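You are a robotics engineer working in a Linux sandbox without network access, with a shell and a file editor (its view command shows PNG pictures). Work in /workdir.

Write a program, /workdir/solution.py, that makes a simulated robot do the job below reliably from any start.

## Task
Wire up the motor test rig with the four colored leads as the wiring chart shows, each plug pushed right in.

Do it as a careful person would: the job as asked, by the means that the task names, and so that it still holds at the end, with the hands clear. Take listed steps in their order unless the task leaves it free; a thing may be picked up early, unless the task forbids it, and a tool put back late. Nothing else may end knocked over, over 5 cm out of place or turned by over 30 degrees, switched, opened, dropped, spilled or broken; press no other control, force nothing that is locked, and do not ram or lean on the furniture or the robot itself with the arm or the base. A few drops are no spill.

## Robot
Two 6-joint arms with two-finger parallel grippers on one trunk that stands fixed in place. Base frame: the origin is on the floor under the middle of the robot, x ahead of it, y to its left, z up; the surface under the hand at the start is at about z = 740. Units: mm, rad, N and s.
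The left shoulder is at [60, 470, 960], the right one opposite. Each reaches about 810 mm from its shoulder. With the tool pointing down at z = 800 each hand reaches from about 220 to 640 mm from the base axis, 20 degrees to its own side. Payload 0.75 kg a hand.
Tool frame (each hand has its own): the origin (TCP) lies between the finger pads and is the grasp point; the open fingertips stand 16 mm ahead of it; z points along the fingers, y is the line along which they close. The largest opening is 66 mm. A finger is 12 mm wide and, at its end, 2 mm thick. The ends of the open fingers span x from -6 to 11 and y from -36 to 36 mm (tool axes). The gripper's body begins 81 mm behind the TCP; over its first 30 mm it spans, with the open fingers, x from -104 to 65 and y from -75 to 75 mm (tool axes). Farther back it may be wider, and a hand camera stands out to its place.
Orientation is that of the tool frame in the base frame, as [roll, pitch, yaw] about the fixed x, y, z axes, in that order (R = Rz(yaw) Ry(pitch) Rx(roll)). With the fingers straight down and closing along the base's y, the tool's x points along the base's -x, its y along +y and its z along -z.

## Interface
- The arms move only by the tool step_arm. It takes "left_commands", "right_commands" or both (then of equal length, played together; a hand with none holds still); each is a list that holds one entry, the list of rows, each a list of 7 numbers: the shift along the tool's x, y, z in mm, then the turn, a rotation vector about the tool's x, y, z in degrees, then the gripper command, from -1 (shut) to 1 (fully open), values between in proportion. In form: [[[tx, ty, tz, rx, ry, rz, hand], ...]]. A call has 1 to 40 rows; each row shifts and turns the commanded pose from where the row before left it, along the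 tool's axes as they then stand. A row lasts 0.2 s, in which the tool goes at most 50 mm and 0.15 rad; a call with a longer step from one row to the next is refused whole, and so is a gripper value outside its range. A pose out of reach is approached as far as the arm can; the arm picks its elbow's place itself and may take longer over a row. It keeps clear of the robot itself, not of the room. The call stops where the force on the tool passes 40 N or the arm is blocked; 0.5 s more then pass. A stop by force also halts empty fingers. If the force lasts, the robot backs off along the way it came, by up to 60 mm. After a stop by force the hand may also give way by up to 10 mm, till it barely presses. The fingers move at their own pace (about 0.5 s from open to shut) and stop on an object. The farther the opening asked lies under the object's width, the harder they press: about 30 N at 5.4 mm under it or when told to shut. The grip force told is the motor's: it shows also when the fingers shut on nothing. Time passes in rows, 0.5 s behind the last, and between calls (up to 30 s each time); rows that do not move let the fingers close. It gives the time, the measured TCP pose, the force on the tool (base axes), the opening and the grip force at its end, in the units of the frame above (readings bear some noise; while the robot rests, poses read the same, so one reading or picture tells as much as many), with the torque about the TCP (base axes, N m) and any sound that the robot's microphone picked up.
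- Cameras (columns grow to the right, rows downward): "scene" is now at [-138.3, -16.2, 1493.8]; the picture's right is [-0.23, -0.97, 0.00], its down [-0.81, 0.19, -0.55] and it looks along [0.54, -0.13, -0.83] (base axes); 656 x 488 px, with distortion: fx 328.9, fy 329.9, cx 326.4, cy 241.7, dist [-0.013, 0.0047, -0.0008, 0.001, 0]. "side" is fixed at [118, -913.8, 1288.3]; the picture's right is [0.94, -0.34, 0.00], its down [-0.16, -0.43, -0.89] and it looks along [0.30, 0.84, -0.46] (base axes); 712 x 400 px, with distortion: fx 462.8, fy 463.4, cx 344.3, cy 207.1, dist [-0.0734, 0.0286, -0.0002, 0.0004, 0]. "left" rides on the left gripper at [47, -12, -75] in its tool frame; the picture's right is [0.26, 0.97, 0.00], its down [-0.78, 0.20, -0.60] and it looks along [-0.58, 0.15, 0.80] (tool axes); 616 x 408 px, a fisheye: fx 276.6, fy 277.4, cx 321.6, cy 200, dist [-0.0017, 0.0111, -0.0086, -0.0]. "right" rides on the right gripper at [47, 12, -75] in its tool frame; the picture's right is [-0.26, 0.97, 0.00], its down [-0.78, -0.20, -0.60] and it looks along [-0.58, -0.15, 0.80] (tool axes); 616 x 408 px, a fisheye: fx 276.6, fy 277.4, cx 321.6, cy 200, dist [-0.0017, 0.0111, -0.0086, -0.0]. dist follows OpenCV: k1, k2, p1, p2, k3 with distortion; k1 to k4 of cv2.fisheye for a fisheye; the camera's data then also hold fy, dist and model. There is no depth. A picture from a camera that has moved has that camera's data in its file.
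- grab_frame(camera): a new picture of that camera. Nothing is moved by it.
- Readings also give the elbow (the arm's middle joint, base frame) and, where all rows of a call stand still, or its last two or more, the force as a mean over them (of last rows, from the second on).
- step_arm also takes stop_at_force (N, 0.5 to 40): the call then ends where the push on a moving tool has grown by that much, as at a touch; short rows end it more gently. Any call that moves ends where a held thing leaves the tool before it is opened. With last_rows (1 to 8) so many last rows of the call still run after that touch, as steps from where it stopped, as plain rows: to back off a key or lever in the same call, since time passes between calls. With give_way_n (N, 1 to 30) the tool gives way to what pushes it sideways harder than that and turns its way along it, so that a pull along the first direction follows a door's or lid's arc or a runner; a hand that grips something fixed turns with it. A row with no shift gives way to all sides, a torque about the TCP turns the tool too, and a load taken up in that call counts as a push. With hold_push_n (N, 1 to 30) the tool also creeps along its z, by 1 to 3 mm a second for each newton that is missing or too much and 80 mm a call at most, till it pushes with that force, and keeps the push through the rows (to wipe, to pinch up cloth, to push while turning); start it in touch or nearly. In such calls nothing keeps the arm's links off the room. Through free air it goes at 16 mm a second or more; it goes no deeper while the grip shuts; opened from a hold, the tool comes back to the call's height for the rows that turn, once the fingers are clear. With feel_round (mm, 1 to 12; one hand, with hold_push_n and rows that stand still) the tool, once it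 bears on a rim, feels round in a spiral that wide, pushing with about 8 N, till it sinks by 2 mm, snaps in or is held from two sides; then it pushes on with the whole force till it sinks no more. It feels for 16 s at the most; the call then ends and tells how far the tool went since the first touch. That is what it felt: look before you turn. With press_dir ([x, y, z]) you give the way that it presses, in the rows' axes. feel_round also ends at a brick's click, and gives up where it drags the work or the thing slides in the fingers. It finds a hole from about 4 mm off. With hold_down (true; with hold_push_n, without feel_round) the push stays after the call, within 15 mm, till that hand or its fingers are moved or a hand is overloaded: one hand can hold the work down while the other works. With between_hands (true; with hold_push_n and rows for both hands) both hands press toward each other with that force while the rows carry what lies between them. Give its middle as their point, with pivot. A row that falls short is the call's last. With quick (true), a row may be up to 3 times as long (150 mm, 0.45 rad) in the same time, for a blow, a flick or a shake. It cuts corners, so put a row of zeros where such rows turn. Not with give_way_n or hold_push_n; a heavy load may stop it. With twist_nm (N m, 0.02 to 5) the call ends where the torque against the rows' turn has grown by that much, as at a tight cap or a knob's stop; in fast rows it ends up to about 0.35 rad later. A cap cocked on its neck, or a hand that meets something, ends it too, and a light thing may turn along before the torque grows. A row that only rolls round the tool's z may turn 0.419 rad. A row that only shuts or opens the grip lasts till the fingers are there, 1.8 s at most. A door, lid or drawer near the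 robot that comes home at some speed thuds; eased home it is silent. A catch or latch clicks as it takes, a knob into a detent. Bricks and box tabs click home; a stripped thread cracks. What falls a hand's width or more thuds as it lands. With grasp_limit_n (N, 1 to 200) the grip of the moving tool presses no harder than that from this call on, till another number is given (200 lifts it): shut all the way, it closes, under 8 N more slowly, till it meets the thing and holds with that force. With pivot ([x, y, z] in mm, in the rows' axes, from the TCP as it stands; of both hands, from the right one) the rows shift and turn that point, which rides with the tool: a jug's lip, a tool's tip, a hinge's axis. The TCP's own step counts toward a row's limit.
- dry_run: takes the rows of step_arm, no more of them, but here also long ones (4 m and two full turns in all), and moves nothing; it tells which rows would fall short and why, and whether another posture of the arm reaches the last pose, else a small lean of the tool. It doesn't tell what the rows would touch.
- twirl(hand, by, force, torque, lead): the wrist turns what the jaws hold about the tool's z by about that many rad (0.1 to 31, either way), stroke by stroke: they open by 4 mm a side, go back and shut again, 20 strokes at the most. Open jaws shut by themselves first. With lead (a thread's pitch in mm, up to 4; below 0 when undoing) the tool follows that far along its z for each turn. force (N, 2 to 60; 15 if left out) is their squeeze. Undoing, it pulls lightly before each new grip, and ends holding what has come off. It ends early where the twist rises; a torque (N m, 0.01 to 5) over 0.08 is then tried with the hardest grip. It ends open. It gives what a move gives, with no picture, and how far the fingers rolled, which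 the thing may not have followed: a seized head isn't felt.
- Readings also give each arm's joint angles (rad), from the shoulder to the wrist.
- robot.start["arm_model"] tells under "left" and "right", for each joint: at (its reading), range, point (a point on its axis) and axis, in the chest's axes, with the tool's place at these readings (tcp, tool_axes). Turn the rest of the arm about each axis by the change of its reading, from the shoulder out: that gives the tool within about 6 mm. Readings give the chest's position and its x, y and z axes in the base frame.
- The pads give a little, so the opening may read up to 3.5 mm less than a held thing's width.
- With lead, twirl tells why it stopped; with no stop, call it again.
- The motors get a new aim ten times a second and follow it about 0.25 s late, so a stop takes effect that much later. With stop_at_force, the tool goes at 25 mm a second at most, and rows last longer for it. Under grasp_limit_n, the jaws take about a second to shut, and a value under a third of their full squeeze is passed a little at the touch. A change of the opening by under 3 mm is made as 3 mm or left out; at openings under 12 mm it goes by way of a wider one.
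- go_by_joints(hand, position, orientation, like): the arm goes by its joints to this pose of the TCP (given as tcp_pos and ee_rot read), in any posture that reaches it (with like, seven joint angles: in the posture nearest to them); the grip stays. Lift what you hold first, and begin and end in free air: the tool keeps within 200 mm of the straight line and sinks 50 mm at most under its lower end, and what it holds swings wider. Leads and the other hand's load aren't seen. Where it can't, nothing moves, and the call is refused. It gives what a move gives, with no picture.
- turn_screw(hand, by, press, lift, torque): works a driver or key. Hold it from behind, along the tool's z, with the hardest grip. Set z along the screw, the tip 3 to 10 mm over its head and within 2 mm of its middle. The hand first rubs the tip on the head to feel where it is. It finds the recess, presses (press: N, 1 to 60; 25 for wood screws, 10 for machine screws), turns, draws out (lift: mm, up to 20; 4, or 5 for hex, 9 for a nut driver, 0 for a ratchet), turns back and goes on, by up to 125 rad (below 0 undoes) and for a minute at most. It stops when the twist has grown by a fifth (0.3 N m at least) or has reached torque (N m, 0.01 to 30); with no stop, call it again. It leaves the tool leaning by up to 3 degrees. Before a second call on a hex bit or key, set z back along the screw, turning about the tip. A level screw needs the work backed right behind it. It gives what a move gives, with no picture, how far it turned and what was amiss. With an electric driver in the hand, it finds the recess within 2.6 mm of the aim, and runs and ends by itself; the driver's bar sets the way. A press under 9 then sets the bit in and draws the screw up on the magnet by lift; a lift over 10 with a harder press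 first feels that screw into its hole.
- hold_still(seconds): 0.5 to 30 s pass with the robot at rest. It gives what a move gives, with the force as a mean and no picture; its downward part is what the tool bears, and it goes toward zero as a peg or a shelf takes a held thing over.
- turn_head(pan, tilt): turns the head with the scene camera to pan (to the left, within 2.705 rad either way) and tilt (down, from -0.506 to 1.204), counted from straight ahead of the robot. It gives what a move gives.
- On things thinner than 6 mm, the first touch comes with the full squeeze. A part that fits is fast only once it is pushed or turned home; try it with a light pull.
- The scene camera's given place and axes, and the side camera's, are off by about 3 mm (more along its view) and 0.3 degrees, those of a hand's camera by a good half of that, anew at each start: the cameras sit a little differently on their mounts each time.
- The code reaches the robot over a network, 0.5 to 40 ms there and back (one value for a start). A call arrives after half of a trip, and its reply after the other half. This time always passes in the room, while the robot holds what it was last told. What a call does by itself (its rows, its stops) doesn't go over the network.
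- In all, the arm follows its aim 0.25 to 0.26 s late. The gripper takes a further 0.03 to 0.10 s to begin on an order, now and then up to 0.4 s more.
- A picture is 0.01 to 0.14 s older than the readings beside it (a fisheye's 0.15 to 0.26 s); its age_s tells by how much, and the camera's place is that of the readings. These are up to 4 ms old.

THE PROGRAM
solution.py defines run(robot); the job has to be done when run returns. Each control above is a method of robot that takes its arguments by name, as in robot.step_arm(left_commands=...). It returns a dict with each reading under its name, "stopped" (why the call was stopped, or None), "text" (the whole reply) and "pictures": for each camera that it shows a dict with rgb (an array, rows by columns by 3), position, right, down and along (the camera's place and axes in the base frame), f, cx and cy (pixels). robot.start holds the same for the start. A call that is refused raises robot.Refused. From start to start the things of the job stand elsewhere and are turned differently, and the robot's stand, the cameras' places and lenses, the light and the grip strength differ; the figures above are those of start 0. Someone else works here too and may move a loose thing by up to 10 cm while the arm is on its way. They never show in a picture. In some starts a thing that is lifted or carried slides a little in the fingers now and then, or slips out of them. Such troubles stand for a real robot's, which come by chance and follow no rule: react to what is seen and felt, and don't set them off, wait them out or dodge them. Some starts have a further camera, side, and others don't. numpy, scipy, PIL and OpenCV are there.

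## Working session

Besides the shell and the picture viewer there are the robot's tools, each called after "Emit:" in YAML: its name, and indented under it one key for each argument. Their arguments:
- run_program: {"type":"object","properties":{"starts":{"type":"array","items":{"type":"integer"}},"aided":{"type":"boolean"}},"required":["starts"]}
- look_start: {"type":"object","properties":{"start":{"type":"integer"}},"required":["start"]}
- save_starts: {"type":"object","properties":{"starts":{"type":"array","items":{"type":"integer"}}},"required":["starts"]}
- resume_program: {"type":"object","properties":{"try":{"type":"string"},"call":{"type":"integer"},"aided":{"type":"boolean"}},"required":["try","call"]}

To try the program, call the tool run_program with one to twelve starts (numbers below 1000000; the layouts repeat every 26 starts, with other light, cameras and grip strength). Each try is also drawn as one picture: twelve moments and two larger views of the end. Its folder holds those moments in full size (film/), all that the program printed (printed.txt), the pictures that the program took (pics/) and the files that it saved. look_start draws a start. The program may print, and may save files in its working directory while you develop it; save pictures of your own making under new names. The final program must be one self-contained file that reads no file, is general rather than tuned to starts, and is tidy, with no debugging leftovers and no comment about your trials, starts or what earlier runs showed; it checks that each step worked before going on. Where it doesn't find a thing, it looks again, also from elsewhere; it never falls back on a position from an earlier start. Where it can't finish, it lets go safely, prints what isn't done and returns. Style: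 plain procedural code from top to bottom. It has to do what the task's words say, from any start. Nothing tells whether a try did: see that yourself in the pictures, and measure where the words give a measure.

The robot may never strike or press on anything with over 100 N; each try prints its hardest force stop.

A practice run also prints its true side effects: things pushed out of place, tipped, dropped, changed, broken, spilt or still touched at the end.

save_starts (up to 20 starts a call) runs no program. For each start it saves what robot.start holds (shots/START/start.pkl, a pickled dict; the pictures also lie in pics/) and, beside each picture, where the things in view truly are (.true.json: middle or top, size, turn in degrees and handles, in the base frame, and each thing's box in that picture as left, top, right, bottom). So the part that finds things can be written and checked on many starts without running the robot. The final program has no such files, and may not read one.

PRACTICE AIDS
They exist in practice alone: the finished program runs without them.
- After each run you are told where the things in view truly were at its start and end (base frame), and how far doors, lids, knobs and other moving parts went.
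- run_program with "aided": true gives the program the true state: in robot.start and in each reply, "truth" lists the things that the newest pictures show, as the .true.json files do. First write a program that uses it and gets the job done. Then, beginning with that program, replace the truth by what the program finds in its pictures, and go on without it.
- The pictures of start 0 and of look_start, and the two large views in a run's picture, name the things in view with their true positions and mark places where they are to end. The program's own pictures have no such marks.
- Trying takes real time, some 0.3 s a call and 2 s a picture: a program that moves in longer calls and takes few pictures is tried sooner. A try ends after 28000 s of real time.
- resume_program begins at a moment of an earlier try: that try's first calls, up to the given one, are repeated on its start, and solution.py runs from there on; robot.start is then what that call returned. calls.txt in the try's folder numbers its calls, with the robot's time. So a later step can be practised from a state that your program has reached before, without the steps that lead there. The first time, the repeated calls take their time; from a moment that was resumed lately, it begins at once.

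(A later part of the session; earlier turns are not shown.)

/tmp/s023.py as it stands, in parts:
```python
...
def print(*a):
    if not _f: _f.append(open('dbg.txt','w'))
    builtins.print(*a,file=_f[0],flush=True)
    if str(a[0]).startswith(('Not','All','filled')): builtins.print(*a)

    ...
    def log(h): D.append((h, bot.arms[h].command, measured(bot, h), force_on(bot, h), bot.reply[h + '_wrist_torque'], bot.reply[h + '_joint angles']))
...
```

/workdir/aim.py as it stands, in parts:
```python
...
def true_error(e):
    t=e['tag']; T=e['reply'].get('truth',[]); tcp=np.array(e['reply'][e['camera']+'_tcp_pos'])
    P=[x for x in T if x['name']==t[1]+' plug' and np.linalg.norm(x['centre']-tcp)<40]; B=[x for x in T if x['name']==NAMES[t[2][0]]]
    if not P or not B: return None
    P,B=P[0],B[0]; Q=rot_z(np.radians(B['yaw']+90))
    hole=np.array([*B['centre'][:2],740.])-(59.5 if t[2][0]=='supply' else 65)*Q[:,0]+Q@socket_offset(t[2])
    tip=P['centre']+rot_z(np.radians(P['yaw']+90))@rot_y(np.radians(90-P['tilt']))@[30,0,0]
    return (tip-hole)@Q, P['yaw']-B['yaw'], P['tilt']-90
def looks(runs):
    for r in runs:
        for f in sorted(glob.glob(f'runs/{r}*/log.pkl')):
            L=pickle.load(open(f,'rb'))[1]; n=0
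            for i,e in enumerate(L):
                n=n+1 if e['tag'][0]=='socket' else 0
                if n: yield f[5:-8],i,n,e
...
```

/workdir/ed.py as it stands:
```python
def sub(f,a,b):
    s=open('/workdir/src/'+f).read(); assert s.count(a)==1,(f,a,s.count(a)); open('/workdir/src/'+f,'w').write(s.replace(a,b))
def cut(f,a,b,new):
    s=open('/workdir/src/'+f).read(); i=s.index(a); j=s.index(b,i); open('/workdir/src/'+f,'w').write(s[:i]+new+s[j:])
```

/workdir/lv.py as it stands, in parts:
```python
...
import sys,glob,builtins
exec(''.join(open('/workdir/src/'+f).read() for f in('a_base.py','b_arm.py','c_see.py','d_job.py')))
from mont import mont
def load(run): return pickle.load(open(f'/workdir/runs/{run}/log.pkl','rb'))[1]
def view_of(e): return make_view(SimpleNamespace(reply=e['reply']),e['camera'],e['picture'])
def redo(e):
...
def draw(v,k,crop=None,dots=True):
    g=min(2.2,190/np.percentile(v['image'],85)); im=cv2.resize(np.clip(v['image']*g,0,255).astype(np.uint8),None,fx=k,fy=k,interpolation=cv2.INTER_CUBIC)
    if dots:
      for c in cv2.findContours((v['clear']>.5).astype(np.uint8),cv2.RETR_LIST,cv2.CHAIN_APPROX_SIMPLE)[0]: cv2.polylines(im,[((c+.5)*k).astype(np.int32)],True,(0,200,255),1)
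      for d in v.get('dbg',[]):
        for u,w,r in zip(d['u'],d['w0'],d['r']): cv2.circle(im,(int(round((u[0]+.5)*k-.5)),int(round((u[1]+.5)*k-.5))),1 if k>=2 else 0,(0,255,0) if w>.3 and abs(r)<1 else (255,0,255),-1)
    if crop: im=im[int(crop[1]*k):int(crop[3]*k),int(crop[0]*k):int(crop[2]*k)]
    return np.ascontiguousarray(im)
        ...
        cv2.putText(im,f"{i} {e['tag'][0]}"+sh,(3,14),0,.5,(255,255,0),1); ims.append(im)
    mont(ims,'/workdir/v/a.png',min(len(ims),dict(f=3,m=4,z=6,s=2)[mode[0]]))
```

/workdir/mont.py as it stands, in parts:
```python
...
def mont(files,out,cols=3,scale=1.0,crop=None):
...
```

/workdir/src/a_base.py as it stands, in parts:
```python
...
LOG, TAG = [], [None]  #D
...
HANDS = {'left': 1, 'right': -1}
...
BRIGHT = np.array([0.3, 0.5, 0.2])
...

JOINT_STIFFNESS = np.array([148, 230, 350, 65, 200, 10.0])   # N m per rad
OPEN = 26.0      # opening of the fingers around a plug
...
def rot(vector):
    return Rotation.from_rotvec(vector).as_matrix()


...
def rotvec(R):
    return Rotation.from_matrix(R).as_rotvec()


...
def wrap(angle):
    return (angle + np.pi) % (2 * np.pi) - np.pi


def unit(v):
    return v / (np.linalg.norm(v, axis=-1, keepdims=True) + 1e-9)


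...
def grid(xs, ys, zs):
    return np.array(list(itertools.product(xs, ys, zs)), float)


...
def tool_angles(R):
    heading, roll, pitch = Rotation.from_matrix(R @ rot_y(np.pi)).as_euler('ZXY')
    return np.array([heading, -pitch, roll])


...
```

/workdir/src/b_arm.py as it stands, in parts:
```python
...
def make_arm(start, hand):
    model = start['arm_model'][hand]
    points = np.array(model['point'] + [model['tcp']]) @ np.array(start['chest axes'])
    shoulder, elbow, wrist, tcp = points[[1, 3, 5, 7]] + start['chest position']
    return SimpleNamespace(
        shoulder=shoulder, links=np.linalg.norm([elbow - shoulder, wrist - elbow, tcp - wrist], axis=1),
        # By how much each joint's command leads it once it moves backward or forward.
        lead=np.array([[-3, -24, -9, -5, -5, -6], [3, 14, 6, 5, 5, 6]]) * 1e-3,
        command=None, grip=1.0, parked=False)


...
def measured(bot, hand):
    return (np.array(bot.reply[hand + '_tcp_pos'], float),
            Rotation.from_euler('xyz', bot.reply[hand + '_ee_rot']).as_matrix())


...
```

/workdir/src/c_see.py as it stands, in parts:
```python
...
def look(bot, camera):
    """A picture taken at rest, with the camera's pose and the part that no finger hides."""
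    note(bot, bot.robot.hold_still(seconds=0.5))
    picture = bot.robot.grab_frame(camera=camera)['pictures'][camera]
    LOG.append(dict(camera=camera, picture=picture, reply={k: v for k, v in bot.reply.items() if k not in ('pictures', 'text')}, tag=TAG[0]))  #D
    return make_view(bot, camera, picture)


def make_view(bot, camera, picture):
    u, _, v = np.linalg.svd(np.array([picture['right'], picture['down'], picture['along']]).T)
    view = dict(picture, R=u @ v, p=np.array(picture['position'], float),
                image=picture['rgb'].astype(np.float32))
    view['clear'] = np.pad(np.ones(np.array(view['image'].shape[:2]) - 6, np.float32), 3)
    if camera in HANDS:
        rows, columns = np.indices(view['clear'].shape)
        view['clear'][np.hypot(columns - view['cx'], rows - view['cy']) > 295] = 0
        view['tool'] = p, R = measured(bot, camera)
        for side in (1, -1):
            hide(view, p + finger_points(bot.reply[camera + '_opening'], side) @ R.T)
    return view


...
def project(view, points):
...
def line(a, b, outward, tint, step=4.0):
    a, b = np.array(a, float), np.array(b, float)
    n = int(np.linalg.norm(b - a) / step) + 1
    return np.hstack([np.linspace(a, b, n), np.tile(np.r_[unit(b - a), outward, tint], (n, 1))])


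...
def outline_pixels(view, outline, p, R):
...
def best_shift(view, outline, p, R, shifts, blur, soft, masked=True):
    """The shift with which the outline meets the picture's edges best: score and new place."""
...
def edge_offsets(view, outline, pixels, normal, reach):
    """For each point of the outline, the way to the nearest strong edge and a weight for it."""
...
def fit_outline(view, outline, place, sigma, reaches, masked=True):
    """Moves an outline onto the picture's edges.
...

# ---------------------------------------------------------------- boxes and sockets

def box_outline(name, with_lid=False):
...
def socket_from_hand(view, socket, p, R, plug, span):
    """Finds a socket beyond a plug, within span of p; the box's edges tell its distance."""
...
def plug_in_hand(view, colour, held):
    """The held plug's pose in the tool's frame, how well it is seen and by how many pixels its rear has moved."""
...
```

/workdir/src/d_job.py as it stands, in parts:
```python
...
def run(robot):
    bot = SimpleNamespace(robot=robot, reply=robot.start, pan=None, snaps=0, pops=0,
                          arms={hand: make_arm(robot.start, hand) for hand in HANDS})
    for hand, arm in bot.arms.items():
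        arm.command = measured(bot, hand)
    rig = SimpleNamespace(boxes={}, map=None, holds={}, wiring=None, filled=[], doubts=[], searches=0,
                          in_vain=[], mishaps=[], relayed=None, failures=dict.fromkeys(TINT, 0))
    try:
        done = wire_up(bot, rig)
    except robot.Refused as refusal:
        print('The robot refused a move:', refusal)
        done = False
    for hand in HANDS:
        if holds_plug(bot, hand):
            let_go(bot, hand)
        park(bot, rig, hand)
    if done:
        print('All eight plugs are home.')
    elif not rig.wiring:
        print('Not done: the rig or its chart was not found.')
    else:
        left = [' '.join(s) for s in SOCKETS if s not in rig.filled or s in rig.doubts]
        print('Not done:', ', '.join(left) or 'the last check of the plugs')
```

```bash
cd /workdir; cat > /tmp/t6.py <<'E'
import sys; sys.path.insert(0,'/workdir')
from lv import *
from scipy.optimize import least_squares
data=pickle.load(open('/tmp/fing.pkl','rb'))
# params: B(3) A(x,y at z=-20) ; tip line: B2(y,z) at x=8, C(y,z) at x=-1 ; C2 (x,y) at z=13, D(x,y) at z=-30
m0=np.array([8.3,-.4,14.2,17.1, -.4,14.4,-.6,14.2, -1.5,-.5,-17,3.7])
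def lines(m):
    return [((m[0],m[1],14.4),(m[2],m[3],-20),(1,1,0),.08,.8),((8,m[4],m[5]),(-1,m[6],m[7]),(0,-1,0),.15,.85),((m[8],m[9],13),(m[10],m[11],-30),(0,-1,0),.06,.8)]
def outline(m,o):
    parts=[]
    for side in(1,-1):
        for (a,b,out,t0,t1),n in zip(lines(m),(24,8,24)):
            a,b=[np.array([q[0],side*(o/2+q[1]),q[2]]) for q in(a,b)]
            parts.append(np.hstack([a+np.linspace(t0,t1,n)[:,None]*(b-a),np.tile(np.r_[unit(b-a),np.array(out)*[1,side,1],-BRIGHT],(n,1))]))
    return np.vstack(parts)
keys=sorted({d[0] for d in data}); m=m0.copy(); off={k:np.zeros(3) for k in keys}
for it,reach in enumerate((0,3,2,1.5,1.5)):
    obs=[]
    for k,v,o in data:
        p,T=v['tool']; ol=outline(m,o)
        if it==0:
            q=best_shift(v,ol,p,T,grid(*[np.arange(-6,6.1,1.)]*3)@T.T,2.0,3,masked=False)[1]
            q,_,sh=fit_outline(v,ol,lambda x:(q+T@x,T),[3,3,3],[6,4,3],masked=False); off[k]=(q-p)@T; continue
        px,nm=outline_pixels(v,ol,p+T@off[k],T); d,w=edge_offsets(v,ol,px,nm,reach); obs.append((k,v,o,px+d[:,None]*nm,nm,w))
    if it==0: print(np.mean(list(off.values()),0),np.std(list(off.values()),0)); continue
    def res(x):
        mm=x[:12]; of=x[12:].reshape(-1,3); r=[]
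        for k,v,o,g,nm,w in obs:
            p,T=v['tool']; r.append(np.sum((project(v,(outline(mm,o)[:,:3]+of[keys.index(k)])@T.T+p)-g)*nm,1)*w)
        return np.concatenate(r+[of.ravel()/2,of.mean(0)*30,(mm-m0)/10])
    x=np.r_[m,np.array([off[k] for k in keys]).ravel()]
    for _ in range(3):
        r=res(x); J=np.zeros((len(r),len(x))); N=112
        for j in range(12):
            d=np.zeros(len(x)); d[j]=1e-3; J[:,j]=(res(x+d)-r)*1e3
        for c in range(3):
            d=np.zeros(len(x)); d[12+c::3]=1e-3; col=(res(x+d)-r)*1e3
            for i,ob in enumerate(obs): J[i*N:(i+1)*N,12+3*keys.index(ob[0])+c]=col[i*N:(i+1)*N]
        n=N*len(obs); K=3*len(keys); J[n:n+K,12:]=np.eye(K)/2
        for c in range(3): J[n+K+c,12+c::3]=30/len(keys)
        w=np.ones(len(r)); w[:n]=1/(1+(r[:n]/.5)**2)
        x=x-np.linalg.solve(J.T@(J*w[:,None]),J.T@(w*r))
    m=x[:12]; off={k:x[12+3*i:15+3*i] for i,k in enumerate(keys)}
    print(it,np.round(m,2).tolist(),np.median(np.abs(r[:n])),np.std(list(off.values()),0))
pickle.dump((m,off),open('/tmp/fcal.pkl','wb'))
for k,v,o in data:
    if sum(d[0]==k for d in data)>1:
        p,T=v['tool']; q=p+T@off[k]; q,_,sh=fit_outline(v,outline(m,o),lambda x:(q+T@x,T),[3,3,3],[3,2,1.5],masked=False)
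        if k[0] in(0,1,13): print(k,o,(q-p)@T,(q-p)@v['R'],round(sh,2))
E
python /tmp/t6.py
```

```text
[ 1.9 -0.5  0.1] [1.9 1.2 2.3]
1 [9.27, 2.54, 16.34, 16.94, -0.19, 14.86, -0.37, 14.47, -0.8, -0.11, -16.27, 4.18] 0.21342381218930623 [1.9 1.2 1.9]
2 [9.24, 2.67, 16.21, 17.33, -0.1, 15.13, -0.24, 14.84, -1.15, 0.02, -16.64, 4.32] 0.1993557243773833 [1.9 1.2 1.8]
3 [9.2, 2.79, 16.16, 17.48, -0.07, 15.24, -0.22, 14.95, -1.25, 0.06, -16.76, 4.38] 0.1811101035601153 [1.9 1.2 1.8]
4 [9.18, 2.84, 16.13, 17.56, -0.05, 15.26, -0.2, 15.0, -1.29, 0.07, -16.8, 4.39] 0.17884573997361652 [2.  1.2 1.8]
(0, 'left') 66.0 [ 1.3 -1.2 -0.1] [-0.8 -1.2 -1. ] 0.87
(0, 'right') 66.0 [-0.9  0.2 -4. ] [ 0.4  3.  -2.7] 0.41
(1, 'left') 66.0 [ 0.6 -1.  -0.2] [-0.8 -0.5 -0.7] 0.97
(1, 'right') 66.0 [ 1.2 -0.3 -0.6] [-0.6 -0.5 -1.1] 0.88
(13, 'left') 66.0 [-0.8  0.1  0.5] [-0.1  0.3  0.9] 0.94
(13, 'right') 66.0 [-2.8 -1.8  1.1] [-1.1  1.9  2.8] 1.0
(0, 'right') 26.0 [-0.   0.7 -5.1] [ 0.7  2.9 -4.2] 0.65
(0, 'right') 26.0 [-0.4  0.9 -5.2] [ 1.   3.2 -4.1] 0.67
(0, 'left') 26.5 [ 1.1 -1.1  0.3] [-0.8 -1.3 -0.6] 0.94
(0, 'left') 26.5 [ 0.9 -1.1  0.1] [-0.8 -1.  -0.6] 0.99
(1, 'left') 25.8 [ 1.3 -1.2 -1.1] [-0.9 -0.6 -1.9] 0.96
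(1, 'left') 25.8 [ 1.3 -1.3 -1.5] [-1.  -0.4 -2.1] 1.0
(1, 'right') 25.8 [ 1.5 -1.2 -1.2] [-1.6 -0.2 -1.6] 0.93
(1, 'right') 25.8 [ 1.5 -0.9 -1. ] [-1.3 -0.4 -1.5] 0.97
(13, 'left') 26.0 [-1.1  0.  -0.4] [-0.2  1.1  0.3] 0.98
(13, 'left') 26.0 [-0.5  0.2 -0.6] [ 0.1  0.8 -0.1] 0.98
(13, 'right') 26.4 [-1.8 -2.5  1.2] [-2.   1.2  2.4] 0.89
(13, 'right') 26.4 [-2.7 -2.3  1.7] [-1.5  1.5  3.3] 0.97
```

```bash
cd /workdir; cat > /tmp/t7.py <<'E'
import sys; sys.path.insert(0,'/workdir')
from lv import *
data=pickle.load(open('/tmp/fing.pkl','rb')); m,off=pickle.load(open('/tmp/fcal.pkl','rb'))
R0={}
for k,v,o in sorted(data,key=lambda d:d[0]):
    p,T=v['tool']; Rc=T.T@v['R']; R0.setdefault(k[1],Rc)
    if k[0] in(0,1,2,3,4,5,13): print(k,o,(v['p']-p)@T,np.round(np.degrees(rotvec(R0[k[1]].T@Rc)),2).tolist(),'off',off[k],'true cam',(v['p']-p)@T-off[k],round(v['f'],1),round(v['cx'],1),round(v['cy'],1))
E
python /tmp/t7.py
```

```text
(0, 'left') 66.0 [ 47.3 -13.6 -75.5] [0.0, 0.0, 0.0] off [ 1.2 -1.1 -0. ] true cam [ 46.1 -12.5 -75.5] 276.6 321.6 200.0
(0, 'left') 26.5 [ 47.  -13.2 -75.3] [0.04, -0.19, -0.15] off [ 1.2 -1.1 -0. ] true cam [ 45.8 -12.1 -75.3] 276.6 321.6 200.0
(0, 'left') 26.5 [ 46.7 -13.4 -75.2] [0.01, -0.04, -0.11] off [ 1.2 -1.1 -0. ] true cam [ 45.5 -12.3 -75.2] 276.6 321.6 200.0
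(0, 'right') 66.0 [ 45.6  12.2 -75.5] [0.0, 0.0, 0.0] off [-0.6  0.8 -3.8] true cam [ 46.2  11.4 -71.7] 276.6 321.6 200.0
(0, 'right') 26.0 [ 45.7  11.7 -74.5] [-0.01, -0.08, -0.03] off [-0.6  0.8 -3.8] true cam [ 46.4  10.9 -70.6] 276.6 321.6 200.0
(0, 'right') 26.0 [ 45.4  12.  -74.7] [0.02, -0.14, -0.02] off [-0.6  0.8 -3.8] true cam [ 46.1  11.3 -70.9] 276.6 321.6 200.0
(1, 'left') 66.0 [ 46.3 -11.8 -75.2] [0.0, -0.04, -0.27] off [ 0.8 -1.1 -0.1] true cam [ 45.5 -10.7 -75.2] 276.6 321.6 200.0
(1, 'left') 25.8 [ 46.4 -12.  -74.8] [0.07, -0.0, -0.28] off [ 0.8 -1.1 -0.1] true cam [ 45.6 -10.9 -74.7] 276.6 321.6 200.0
(1, 'left') 25.8 [ 46.3 -12.1 -75.2] [0.09, 0.01, -0.31] off [ 0.8 -1.1 -0.1] true cam [ 45.5 -11.  -75.1] 276.6 321.6 200.0
(1, 'right') 66.0 [ 48.2  13.9 -75.4] [-0.06, -0.01, -0.17] off [ 1.9 -0.8 -2.2] true cam [ 46.3  14.7 -73.3] 276.6 321.6 200.0
(1, 'right') 25.8 [ 48.5  12.7 -76. ] [-0.07, 0.13, -0.18] off [ 1.9 -0.8 -2.2] true cam [ 46.6  13.5 -73.9] 276.6 321.6 200.0
(1, 'right') 25.8 [ 48.5  13.3 -75.9] [-0.03, -0.01, -0.18] off [ 1.9 -0.8 -2.2] true cam [ 46.6  14.1 -73.8] 276.6 321.6 200.0
(2, 'left') 66.1 [ 46.5 -13.3 -75.6] [-0.02, -0.03, -0.33] off [ 1.  -0.2 -2. ] true cam [ 45.4 -13.2 -73.7] 276.6 321.6 200.0
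(2, 'right') 66.1 [ 45.6  13.9 -75.4] [-0.09, 0.03, -0.16] off [-1.4  1.9  0.1] true cam [ 47.   12.  -75.5] 276.6 321.6 200.0
(3, 'left') 66.0 [ 48.1 -12.6 -75.4] [-0.02, -0.09, -0.28] off [ 1.7 -0.4  1.4] true cam [ 46.4 -12.2 -76.8] 276.6 321.6 200.0
(3, 'right') 66.0 [ 46.3  10.8 -75.3] [-0.14, -0.08, -0.19] off [-0.1 -1.6 -0.6] true cam [ 46.4  12.3 -74.8] 276.6 321.6 200.0
(4, 'left') 66.0 [ 47.8 -11.6 -75.5] [0.16, -0.04, -0.11] off [ 3.5  0.1 -0.6] true cam [ 44.4 -11.8 -75. ] 276.6 321.6 200.0
(4, 'right') 66.0 [ 48.8  11.2 -75.2] [0.11, -0.06, -0.06] off [ 2.1 -0.7 -1.9] true cam [ 46.8  11.8 -73.4] 276.6 321.6 200.0
(5, 'left') 66.0 [ 48.  -12.6 -75.5] [0.11, 0.03, -0.29] off [-1.6 -0.5  1.6] true cam [ 49.6 -12.1 -77. ] 276.6 321.6 200.0
(5, 'left') 26.0 [ 48.  -12.8 -75.8] [0.1, 0.08, -0.31] off [-1.6 -0.5  1.6] true cam [ 49.6 -12.3 -77.4] 276.6 321.6 200.0
(5, 'left') 26.0 [ 48.1 -12.7 -76.1] [0.17, 0.06, -0.28] off [-1.6 -0.5  1.6] true cam [ 49.6 -12.2 -77.6] 276.6 321.6 200.0
(5, 'right') 66.0 [ 46.3  11.3 -75.4] [0.1, -0.02, -0.21] off [-0.7 -0.7 -0.5] true cam [ 47.   12.  -74.9] 276.6 321.6 200.0
(5, 'right') 26.0 [ 46.9  11.  -74.9] [0.08, 0.08, -0.14] off [-0.7 -0.7 -0.5] true cam [ 47.7  11.7 -74.4] 276.6 321.6 200.0
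(5, 'right') 26.0 [ 47.2  10.8 -75.4] [0.08, 0.07, -0.17] off [-0.7 -0.7 -0.5] true cam [ 47.9  11.4 -75. ] 276.6 321.6 200.0
(13, 'left') 66.0 [ 48.  -13.3 -75.6] [-0.02, 0.06, -0.18] off [-0.8  0.2  0.2] true cam [ 48.8 -13.4 -75.8] 276.6 321.6 200.0
(13, 'left') 26.0 [ 47.6 -13.3 -76.1] [-0.01, 0.07, -0.21] off [-0.8  0.2  0.2] true cam [ 48.4 -13.4 -76.3] 276.6 321.6 200.0
(13, 'left') 26.0 [ 48.1 -13.2 -76.2] [-0.01, 0.14, -0.19] off [-0.8  0.2  0.2] true cam [ 48.9 -13.4 -76.4] 276.6 321.6 200.0
(13, 'right') 66.0 [ 45.5  11.4 -75.3] [-0.0, 0.09, -0.1] off [-2.4 -2.2  0.7] true cam [ 47.9  13.5 -75.9] 276.6 321.6 200.0
(13, 'right') 26.4 [ 46.5  10.8 -74.8] [-0.06, 0.02, -0.05] off [-2.4 -2.2  0.7] true cam [ 48.9  13.  -75.5] 276.6 321.6 200.0
(13, 'right') 26.4 [ 45.6  11.  -74.4] [-0.06, 0.05, -0.04] off [-2.4 -2.2  0.7] true cam [ 48.1  13.1 -75.1] 276.6 321.6 200.0
```

```bash
cd /workdir; cat > /tmp/t8.py <<'E'
import sys; sys.path.insert(0,'/workdir')
from lv import *
data=pickle.load(open('/tmp/fing.pkl','rb')); m,off=pickle.load(open('/tmp/fcal.pkl','rb')); m0=m.copy()
def lines(m):
    return [((m[0],m[1],14.4),(m[2],m[3],-20),(1,1,0),.08,.8),((8,m[4],m[5]),(-1,m[6],m[7]),(0,-1,0),.15,.85),((m[8],m[9],13),(m[10],m[11],-30),(0,-1,0),.06,.8)]
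def outline(m,o):
    parts=[]
    for side in(1,-1):
        for (a,b,out,t0,t1),n in zip(lines(m),(24,8,24)):
            a,b=[np.array([q[0],side*(o/2+q[1]),q[2]]) for q in(a,b)]
            parts.append(np.hstack([a+np.linspace(t0,t1,n)[:,None]*(b-a),np.tile(np.r_[unit(b-a),np.array(out)*[1,side,1],-BRIGHT],(n,1))]))
    return np.vstack(parts)
keys=sorted({d[0] for d in data}); X={}; R0={}
for k,v,o in data:
    p,T=v['tool']
    if k not in X: X[k]=np.r_[(v['p']-p)@T-off[k]-[47,-12*HANDS[k[1]],-75],0,0,0]; R0[k]=T.T@v['R']
def cam(v,k,x): return dict(v,p=np.array([47,-12*HANDS[k[1]],-75])+x[:3],R=rot(x[3:])@R0[k])
Z,I=np.zeros(3),np.eye(3); N=112
for it,reach in enumerate((3,2,1.5,1.5)):
    obs=[]
    for k,v,o in data:
        w_=cam(v,k,X[k]); ol=outline(m,o); px,nm=outline_pixels(w_,ol,Z,I); d,w=edge_offsets(w_,ol,px,nm,reach); obs.append((k,v,o,px+d[:,None]*nm,nm,w))
    S=np.array([1.5,1.5,1.5,.001,.001,.001])*2
    def res(x):
        mm=x[:12]; of=x[12:].reshape(-1,6); r=[]
        for k,v,o,g,nm,w in obs: r.append(np.sum((project(cam(v,k,of[keys.index(k)]),outline(mm,o)[:,:3])-g)*nm,1)*w)
        return np.concatenate(r+[(of/S).ravel(),of.mean(0)/S*100,(mm-m0)/10])
    x=np.r_[m,np.array([X[k] for k in keys]).ravel()]
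    for _ in range(3):
        r=res(x); J=np.zeros((len(r),len(x)))
        for j in range(12):
            d=np.zeros(len(x)); d[j]=1e-3; J[:,j]=(res(x+d)-r)*1e3
        for c in range(6):
            d=np.zeros(len(x)); d[12+c::6]=1e-5; col=(res(x+d)-r)*1e5
            for i,ob in enumerate(obs): J[i*N:(i+1)*N,12+6*keys.index(ob[0])+c]=col[i*N:(i+1)*N]
        n=N*len(obs); K=6*len(keys); J[n:n+K,12:]=np.diag(np.tile(1/S,len(keys)))
        for c in range(6): J[n+K+c,12+c::6]=100/S[c]/len(keys)
        w=np.ones(len(r)); w[:n]=1/(1+(r[:n]/.5)**2)
        x=x-np.linalg.solve(J.T@(J*w[:,None]),J.T@(w*r))
    m=x[:12]; X={k:x[12+6*i:18+6*i] for i,k in enumerate(keys)}
    print(it,np.round(m,2).tolist(),np.median(np.abs(r[:n])),np.std(list(X.values()),0)*[1,1,1,573,573,573])
pickle.dump((m,X,R0),open('/tmp/fcal2.pkl','wb'))
ims=[]
for k,v,o in data:
    if k[0] in(0,1,13):
        w=cam(v,k,X[k]); w['dbg']=[]; q,_,sh=fit_outline(w,outline(m,o),lambda x:(x,I),[3,3,3],[3,2,1.5],masked=False)
        print(k,o,X[k][:3],q,round(sh,2))
        if k==(0,'right'): ims.append(draw(w,2,(100,70,530,300),True))
mont(ims[:2],'/workdir/v/a.png',2)
E
python /tmp/t8.py
```

```text
0 [9.01, 2.97, 15.95, 17.72, 0.02, 16.09, -0.1, 15.85, -1.97, 0.21, -17.48, 4.52] 0.11600779542766129 [1.4 1.  1.7 0.5 0.2 0.8]
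1 [9.03, 2.91, 15.94, 17.74, 0.03, 16.13, -0.1, 15.86, -1.97, 0.21, -17.52, 4.54] 0.11300741992003469 [1.4 1.  1.7 0.5 0.2 0.9]
2 [9.02, 2.93, 15.93, 17.79, 0.02, 16.17, -0.1, 15.91, -1.99, 0.2, -17.55, 4.54] 0.10740037587268822 [1.4 1.  1.7 0.5 0.2 0.8]
3 [9.01, 2.96, 15.92, 17.81, 0.02, 16.17, -0.1, 15.91, -1.99, 0.2, -17.56, 4.54] 0.108439765205615 [1.4 1.  1.7 0.5 0.2 0.8]
(0, 'left') 66.0 [-1.6 -0.5 -0.1] [ 0. -0. -0.] 1.0
(0, 'right') 66.0 [ 1.1  0.5 -2.3] [-0. -0.  0.] 1.0
(1, 'left') 66.0 [-1.7  1.1  0.8] [-0.1 -0.   0.3] 0.96
(1, 'right') 66.0 [-0.4  2.3  0.6] [ 0.1  0.  -0. ] 0.88
(13, 'left') 66.0 [ 1.4 -1.4 -0.4] [0. 0. 0.] 0.96
(13, 'right') 66.0 [ 1.   1.3 -0.7] [ 0. -0.  0.] 1.0
(0, 'right') 26.0 [ 1.1  0.5 -2.3] [-0.1 -0.   0.3] 0.9
(0, 'right') 26.0 [ 1.1  0.5 -2.3] [-0.1 -0.1  0.3] 0.97
(0, 'left') 26.5 [-1.6 -0.5 -0.1] [-0.   0.   0.1] 0.92
(0, 'left') 26.5 [-1.6 -0.5 -0.1] [ 0.  -0.  -0.1] 0.98
(1, 'left') 25.8 [-1.7  1.1  0.8] [ 0.3 -0.1 -0.9] 0.95
(1, 'left') 25.8 [-1.7  1.1  0.8] [ 0.2 -0.1 -0.7] 1.0
(1, 'right') 25.8 [-0.4  2.3  0.6] [-0.2 -0.1  0.4] 0.93
(1, 'right') 25.8 [-0.4  2.3  0.6] [-0.2 -0.1  0.4] 0.95
(13, 'left') 26.0 [ 1.4 -1.4 -0.4] [ 0.  -0.  -0.1] 0.97
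(13, 'left') 26.0 [ 1.4 -1.4 -0.4] [ 0.  -0.  -0.1] 0.97
(13, 'right') 26.4 [ 1.   1.3 -0.7] [-0.1 -0.   0.2] 0.89
(13, 'right') 26.4 [ 1.   1.3 -0.7] [-0.1 -0.   0.2] 0.98
```

View /workdir/v/a.png

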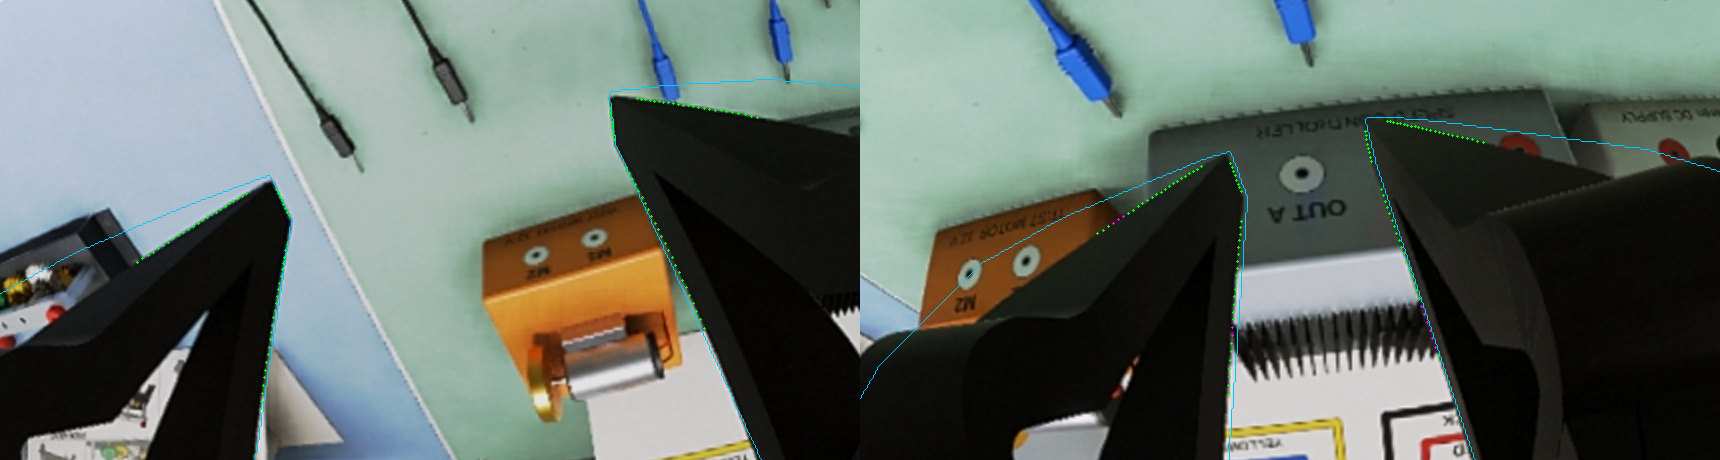

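```bash
cd /workdir; cp -r src src_031; cat > /tmp/e1.py <<'E'
import sys; sys.path.insert(0,'/workdir')
from ed import *
sub('a_base.py','''JOINT_STIFFNESS =''','''# The edges of a finger that its hand's camera sees, from the pad: two ends and the outward direction.
FINGER_EDGES = np.array([[(9.55, 4.15, 11.6), (14.55, 14.85, -13.1), (1, 1, 0)],
                         [(6.7, 0, 16.1), (0.3, -0.1, 15.95), (0, -1, 0)],
                         [(-2.9, 0.45, 10.4), (-14.45, 3.65, -21.4), (0, -1, 0)]])

JOINT_STIFFNESS =''')
sub('b_arm.py','command=None, grip=1.0, parked=False)','command=None, camera=None, grip=1.0, parked=False)')
sub('c_see.py','''        view['tool'] = p, R = measured(bot, camera)
''','''        view['tool'] = p, R = measured(bot, camera)
        mount = bot.arms[camera].camera
        if mount:
            view['p'], view['R'] = p + R @ mount[0], R @ mount[1]
''')
sub('c_see.py','''# ---------------------------------------------------------------- boxes and sockets
''','''def camera_mount(bot, hand, picture):
    """The pose of a hand's camera in the tool's frame, measured on the open fingers."""
    view = make_view(bot, hand, picture)
    tcp, T = view['tool']
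    pad = np.array([0, bot.reply[hand + '_opening'] / 2, 0])
    outline = np.vstack([line((a + pad) * side, (b + pad) * side, outward * side, -BRIGHT, 1.2)
                         for a, b, outward in FINGER_EDGES for side in ([1, 1, 1], [1, -1, 1])])
    start = best_shift(view, outline, tcp, T, grid(*[range(-7, 8)] * 3) @ T.T, 2.0, 3, masked=False)[1]
    p, _, share = fit_outline(view, outline, lambda x: (start + T @ x, T), [3, 3, 3], [5, 3, 2, 1.5], masked=False)
    print('mount', hand, (view['p'] - p) @ T, round(share, 2))  #D
    return (view['p'] - (p if share > 0.5 else tcp)) @ T, T.T @ view['R']


# ---------------------------------------------------------------- boxes and sockets
''')
sub('d_job.py','''        arm.command = measured(bot, hand)
    rig =''','''        arm.command = measured(bot, hand)
        arm.camera = camera_mount(bot, hand, robot.start['pictures'][hand])
    rig =''')
E
python /tmp/e1.py; cat > /tmp/t9.py <<'E'
import sys; sys.path.insert(0,'/workdir')
from lv import *
m,X,R0=pickle.load(open('/tmp/fcal2.pkl','rb')); M={}
import io,contextlib
for s in range(26):
    st=pickle.load(open(f'shots/{s}/start.pkl','rb'))
    bot=SimpleNamespace(reply=st,arms={h:make_arm(st,h) for h in HANDS})
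    for h in HANDS:
        b=io.StringIO()
        with contextlib.redirect_stdout(b): M[s,h]=camera_mount(bot,h,st['pictures'][h])
        d=M[s,h][0]-[47,-12*HANDS[h],-75]-X[s,h][:3]
        if np.abs(d).max()>.3 or float(b.getvalue().split()[-1])<.85: print(s,b.getvalue().strip(),d)
pickle.dump(M,open('/workdir/mounts.pkl','wb'))
E
python /tmp/t9.py
python - <<'E'
s=open('/workdir/lv.py').read()
s=s.replace('''def load(run): return pickle.load(open(f'/workdir/runs/{run}/log.pkl','rb'))[1]
def view_of(e): return make_view(SimpleNamespace(reply=e['reply']),e['camera'],e['picture'])''','''MOUNTS=pickle.load(open('/workdir/mounts.pkl','rb'))
def load(run):
    L=pickle.load(open(f'/workdir/runs/{run}/log.pkl','rb'))[1]; s=int(run.split('start')[1])
    for e in L:
        if 'mount' not in e: e['mount']=MOUNTS.get((s,e['camera']))
    return L
def view_of(e): return make_view(SimpleNamespace(reply=e['reply'],arms={e['camera']:SimpleNamespace(camera=e['mount'])}),e['camera'],e['picture'])''')
open('/workdir/lv.py','w').write(s)
s=open('/workdir/aim.py').read()
s=s.replace("L=pickle.load(open(f,'rb'))[1]; n=0","L=load(f[5:-8]); n=0")
open('/workdir/aim.py','w').write(s)
from ed import *
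sub('c_see.py',"tag=TAG[0]))  #D","tag=TAG[0], mount=bot.arms[camera].camera if camera in HANDS else None))  #D")
E
```

```text
0 mount left [ 45.4 -12.4 -75.5] 0.91 [ 0.   0.1 -0.4]
1 mount right [ 46.6  14.2 -74.1] 0.85 [-0.  -0.1  0.3]
13 mount left [ 47.2 -10.1 -68.9] 0.52 [-1.1  3.2  6.5]
18 mount left [ 46.1  -9.5 -66.5] 0.7 [-2.3  2.8  9.2]
19 mount left [ 48.6 -12.4 -77.3] 0.94 [ 2.3 -1.4 -7. ]
22 mount right [ 45.2  12.8 -76.1] 0.88 [-0.2  0.1 -0.4]
25 mount left [ 44.2  -9.6 -66.2] 0.7 [-2.2  2.9  9. ]
```

```bash
cd /workdir; cat > /tmp/e1.py <<'E'
import sys; sys.path.insert(0,'/workdir')
from ed import *
cut('c_see.py','    start = best_shift(view, outline, tcp, T, grid(*[range','    print(\'mount\'','''    fits = []
    for depth in (-4, 0, 4):
        shifts = grid(range(-6, 7), range(-6, 7), [depth]) @ view['R'].T
        start = best_shift(view, outline, tcp, T, shifts, 2.0, 6, masked=False)[1]
        fits.append(fit_outline(view, outline, lambda x: (start + T @ x, T), [3, 3, 3], [5, 3, 2, 1.5], masked=False))
    p, _, share = max(fits, key=lambda fit: fit[2])
''')
sub('c_see.py','p if share > 0.5 else tcp','p if share > 0.6 else tcp')
E
python /tmp/e1.py; python /tmp/t9.py; python -c "
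import pickle,numpy as np
np.set_printoptions(precision=1,suppress=True)
M=pickle.load(open('/workdir/mounts.pkl','rb')); A=np.array([np.abs(m[0]) for m in M.values()]); print(A.mean(0),A.std(0),A.min(0),A.max(0))"
```

```text
0 mount left [ 45.4 -12.4 -75.5] 0.91 [ 0.   0.1 -0.4]
1 mount right [ 46.6  14.2 -74.1] 0.85 [-0.  -0.1  0.3]
11 mount right [ 45.5  14.5 -76.7] 0.96 [ 0.  -0.  -0.4]
19 mount left [ 48.6 -12.4 -77.3] 0.95 [ 2.3 -1.4 -7.1]
[47.  12.4 75.1] [1.4 1.  1.6] [44. 10. 72.] [50.6 14.9 80.8]
```

```bash
cd /workdir; cat > /tmp/t10.py <<'E'
import sys; sys.path.insert(0,'/workdir')
from aim import *
D=[]
for f,i,n,e in looks(['029','030','031']):
    if n>3: continue
    te=true_error(e); t=e['tag']; v=view_of(e)
    if te is None: continue
    if n==1:
        L=load(f); j=i
        while j>0 and L[j]['tag'][0]!='near': j-=1
        tcp0,T0=view_of(L[j])['tool']; tilt=tool_angles(T0)[1]
    tcp,T=v['tool']
    h,s1,_=plug_in_hand(v,t[1],t[5]); p,Q,s2=socket_from_hand(v,t[2],t[3],t[4],(tcp+T@h[0],T@h[1]),t[6] if len(t)>6 else 6)
    D.append(dict(run=f,i=i,n=n,e=e,colour=t[1],te=te,Q=Q,hole=p,s2=s2,h=h,s1=s1,tilt=tilt,near=L[j]))
pickle.dump(D,open('/tmp/held.pkl','wb')); print(len(D))
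for d in D:
    if d['n']>1: continue
    v=view_of(d['e']); tcp,T=v['tool']; o=np.degrees(rotvec(d['Q'].T@T@d['h'][1])); te=d['te']
    pt=np.degrees(np.arctan2(d['h'][1][2,0],-d['h'][1][0,0]))
    print(d['run'][1:3],d['run'][9:],d['i'],d['colour'][:3],'tilt %.0f plug-in-tool %.0f'%(np.degrees(d['tilt']),pt),'c',d['h'][0],'perr %.1f yerr %.1f'%(-o[1]-te[2],wrap(np.radians(o[2]-te[1]))*57.3),'%.2f %.2f'%(d['s1'],d['s2']))
E
python /tmp/t10.py
```

```text
203
29 0 6 red tilt 26 plug-in-tool 24 c [-0.4 -0.5 17.1] perr 2.7 yerr -0.6 0.93 1.00
29 0 30 red tilt 36 plug-in-tool 35 c [-3.5  0.3 16.7] perr -0.8 yerr 0.2 0.70 0.98
29 0 42 red tilt 26 plug-in-tool 23 c [ 0.6 -1.  18.7] perr 6.7 yerr 0.6 0.91 1.00
29 0 52 blu tilt 26 plug-in-tool 24 c [ 1.5 -0.6 16.3] perr 2.5 yerr -0.1 0.92 0.85
29 0 62 blu tilt 20 plug-in-tool 17 c [-0.2 -0.4 13.3] perr 4.1 yerr 1.7 0.88 0.88
29 0 72 yel tilt 26 plug-in-tool 25 c [ 0.2 -0.6 16.7] perr 3.4 yerr -0.5 0.93 0.82
29 0 82 yel tilt 20 plug-in-tool 16 c [ 1.  -0.2 14.6] perr 3.7 yerr 0.4 0.91 0.91
29 0 92 bla tilt 14 plug-in-tool 8 c [-0.8 -0.  12.2] perr 3.5 yerr -0.6 0.86 1.00
29 0 116 bla tilt 21 plug-in-tool 19 c [ 0.9 -0.2 14.2] perr 2.7 yerr -0.8 0.86 1.00
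29 0 134 bla tilt 14 plug-in-tool 12 c [-4.   0.1 13. ] perr 1.1 yerr 0.6 0.72 0.99
29 1 6 red tilt 26 plug-in-tool 25 c [-2.1 -0.5 17. ] perr 1.5 yerr -0.1 0.95 1.00
29 1 16 red tilt 35 plug-in-tool 33 c [-3.5  0.3 18.5] perr 1.1 yerr -0.8 0.91 1.00
29 1 26 blu tilt 26 plug-in-tool 26 c [-5.7 -0.5 17.9] perr -2.0 yerr -0.5 0.86 0.91
29 1 35 blu tilt 26 plug-in-tool 28 c [-5.4 -0.5 17.8] perr -2.8 yerr -1.7 0.83 0.98
29 1 44 blu tilt 25 plug-in-tool 26 c [-4.8 -0.7 18.6] perr -0.9 yerr 0.4 0.91 0.97
29 1 53 blu tilt 26 plug-in-tool 24 c [-3.2 -0.4 17.4] perr 0.4 yerr -0.6 0.81 1.00
29 1 63 blu tilt 20 plug-in-tool 22 c [-3.4 -0.5 16.4] perr -2.6 yerr -0.1 0.82 0.84
29 1 76 yel tilt 20 plug-in-tool 19 c [-4.1 -0.5 16.7] perr 4.0 yerr -0.2 0.97 0.92
29 1 86 yel tilt 26 plug-in-tool 20 c [-1.8 -0.3 15.6] perr 1.1 yerr -0.6 0.96 0.87
30 1 6 blu tilt 26 plug-in-tool 25 c [-1.9 -0.4 17.1] perr 0.8 yerr 0.3 0.77 0.83
30 2 6 blu tilt 26 plug-in-tool 24 c [-0.  -0.4 16.9] perr -1.0 yerr 0.9 0.91 0.44
30 2 31 blu tilt 26 plug-in-tool 23 c [-0.6 -0.3 16.5] perr 0.4 yerr -0.3 0.89 0.80
30 2 55 blu tilt 26 plug-in-tool 22 c [ 1.7 -0.3 15.9] perr 1.7 yerr -0.1 0.87 0.93
30 3 6 blu tilt 26 plug-in-tool 21 c [-1.1 -0.1 13.6] perr -0.3 yerr 0.5 0.92 0.91
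30 4 6 blu tilt 20 plug-in-tool 20 c [-2.4  0.  14.1] perr -1.5 yerr 0.5 0.85 0.91
30 5 6 blu tilt 26 plug-in-tool 22 c [-0.1 -0.4 13.9] perr 2.3 yerr 1.2 0.82 0.94
30 6 6 blu tilt 26 plug-in-tool 17 c [ 4.  -0.8 15.7] perr 5.4 yerr 0.7 0.92 0.88
30 8 6 blu tilt 26 plug-in-tool 22 c [-2.9 -0.4 15.7] perr 0.2 yerr 0.1 0.91 1.00
30 8 30 blu tilt 26 plug-in-tool 25 c [-2.3 -0.5 16. ] perr -0.2 yerr -0.3 0.89 0.88
30 9 6 blu tilt 26 plug-in-tool 24 c [ 1.9  0.4 14.7] perr -0.6 yerr -0.3 0.84 0.98
31 0 5 blu tilt 26 plug-in-tool 25 c [-1.  -0.8 18.7] perr 2.3 yerr -0.3 0.89 1.00
31 0 14 blu tilt 20 plug-in-tool 15 c [ 0.  -0.6 16.5] perr 4.6 yerr 0.9 0.88 0.96
31 0 31 blu tilt 20 plug-in-tool 13 c [ 0.8 -0.7 17.3] perr 7.4 yerr -0.2 0.92 0.88
31 0 43 blu tilt 32 plug-in-tool 30 c [ 0.  -0.9 19.1] perr 3.6 yerr -0.5 0.88 0.37
31 0 56 yel tilt 26 plug-in-tool 24 c [ 1.3 -0.7 17.3] perr 4.3 yerr 0.5 0.92 1.00
31 0 89 yel tilt 25 plug-in-tool 19 c [ 3.3 -0.8 15.7] perr 6.1 yerr -0.4 0.91 1.00
31 1 5 red tilt 26 plug-in-tool 15 c [-4.7  0.5 18.6] perr 6.4 yerr 0.4 0.84 1.00
31 1 17 blu tilt 26 plug-in-tool 21 c [-5.3 -1.1 21. ] perr 4.3 yerr 0.3 0.79 1.00
31 1 29 red tilt 26 plug-in-tool 9 c [-7.1  0.6 18.9] perr 8.4 yerr 179.6 0.76 1.00
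31 1 35 blu tilt 26 plug-in-tool 26 c [-4.1 -1.1 20. ] perr 0.3 yerr -0.3 0.82 1.00
31 1 42 red tilt 26 plug-in-tool 14 c [-6.9  0.5 19.7] perr 7.6 yerr 179.4 0.80 1.00
31 1 58 bla tilt 26 plug-in-tool 19 c [-6.4  0.6 21.1] perr 5.3 yerr -1.7 0.74 1.00
31 13 5 red tilt 26 plug-in-tool 17 c [-3.6  0.7 19. ] perr 9.2 yerr -0.4 0.91 1.00
31 13 30 bla tilt 26 plug-in-tool 19 c [-3.3  0.8 19.7] perr 6.8 yerr -1.0 0.84 1.00
31 19 5 blu tilt 26 plug-in-tool 42 c [ 5.8 -1.  14.7] perr -14.0 yerr -1.2 0.68 1.00
31 19 11 red tilt 26 plug-in-tool 21 c [ 0.9  0.6 17.5] perr 3.0 yerr -0.1 0.93 1.00
31 19 24 blu tilt 26 plug-in-tool 43 c [ 1.2 -2.1 18.2] perr -16.5 yerr -1.8 0.57 1.00
31 19 30 red tilt 26 plug-in-tool 21 c [-0.7  0.7 18.2] perr 5.2 yerr -0.8 0.92 1.00
31 19 43 blu tilt 26 plug-in-tool 42 c [ 4.1 -1.  16.6] perr -13.1 yerr -1.2 0.59 0.97
31 19 49 red tilt 25 plug-in-tool 21 c [-0.1  0.7 18.2] perr 7.2 yerr -1.8 0.89 1.00
31 21 5 red tilt 35 plug-in-tool 19 c [-6.   0.3 22.5] perr 16.5 yerr -1.7 0.61 1.00
31 21 20 blu tilt 26 plug-in-tool 23 c [-6.6 -0.8 20.3] perr -0.2 yerr 1.2 0.82 0.69
31 21 32 red tilt 35 plug-in-tool 31 c [-0.7  0.8 20.4] perr 5.3 yerr 0.0 0.81 0.03
31 21 38 blu tilt 20 plug-in-tool 13 c [-7.8 -1.2 19.1] perr 7.0 yerr 2.8 0.71 0.90
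31 21 50 blu tilt 32 plug-in-tool 15 c [-6.3 -0.9 20.6] perr 11.1 yerr 1.4 0.66 0.28
31 5 5 red tilt 26 plug-in-tool 19 c [-3.5  0.6 18.9] perr 7.8 yerr 0.2 0.88 1.00
31 5 17 red tilt 26 plug-in-tool 21 c [ 2.3  0.5 17.3] perr 8.6 yerr -0.7 0.92 1.00
31 5 33 red tilt 25 plug-in-tool 22 c [-1.7  0.6 18.7] perr 8.0 yerr -0.5 0.92 1.00
31 5 53 bla tilt 32 plug-in-tool 13 c [-3.1  0.7 19.7] perr 7.1 yerr -0.7 0.74 1.00
31 5 71 yel tilt 26 plug-in-tool 17 c [-3.  -0.7 18.5] perr 3.8 yerr 1.3 0.84 0.31
31 7 5 blu tilt 26 plug-in-tool 22 c [-6.9 -0.9 22.7] perr 4.7 yerr -1.0 0.82 0.99
31 7 18 blu tilt 25 plug-in-tool 26 c [-7.2 -1.  22.4] perr 2.7 yerr -0.4 0.83 0.92
31 7 47 red tilt 35 plug-in-tool 35 c [-4.7  0.9 23.6] perr 4.8 yerr -0.1 0.84 1.00
31 7 59 red tilt 26 plug-in-tool 22 c [-5.9  0.7 19.7] perr 5.1 yerr 0.5 0.94 1.00
31 7 75 yel tilt 26 plug-in-tool 22 c [-5.7 -0.9 21. ] perr 5.0 yerr 0.2 0.91 0.98
31 9 5 blu tilt 26 plug-in-tool 13 c [-1.6 -0.9 17.4] perr 5.5 yerr 1.5 0.91 1.00
31 9 18 red tilt 20 plug-in-tool 6 c [ 0.1  0.2 16.5] perr -3.9 yerr 1.1 0.84 1.00
31 9 24 blu tilt 26 plug-in-tool 16 c [-1.4 -0.8 18.2] perr 4.6 yerr 0.7 0.91 1.00
31 9 37 red tilt 20 plug-in-tool 16 c [-3.5  0.7 17.7] perr 4.1 yerr -0.2 0.80 1.00
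31 9 46 red tilt 36 plug-in-tool 21 c [-7.1  2.  22.1] perr 9.6 yerr -3.7 0.69 0.99
31 9 66 yel tilt 26 plug-in-tool 21 c [-1.3 -0.7 18.2] perr 4.3 yerr -0.5 0.83 0.96
31 9 78 red tilt 36 plug-in-tool 36 c [ 4.6 -0.4 18. ] perr -1.3 yerr 178.6 0.75 1.00
```

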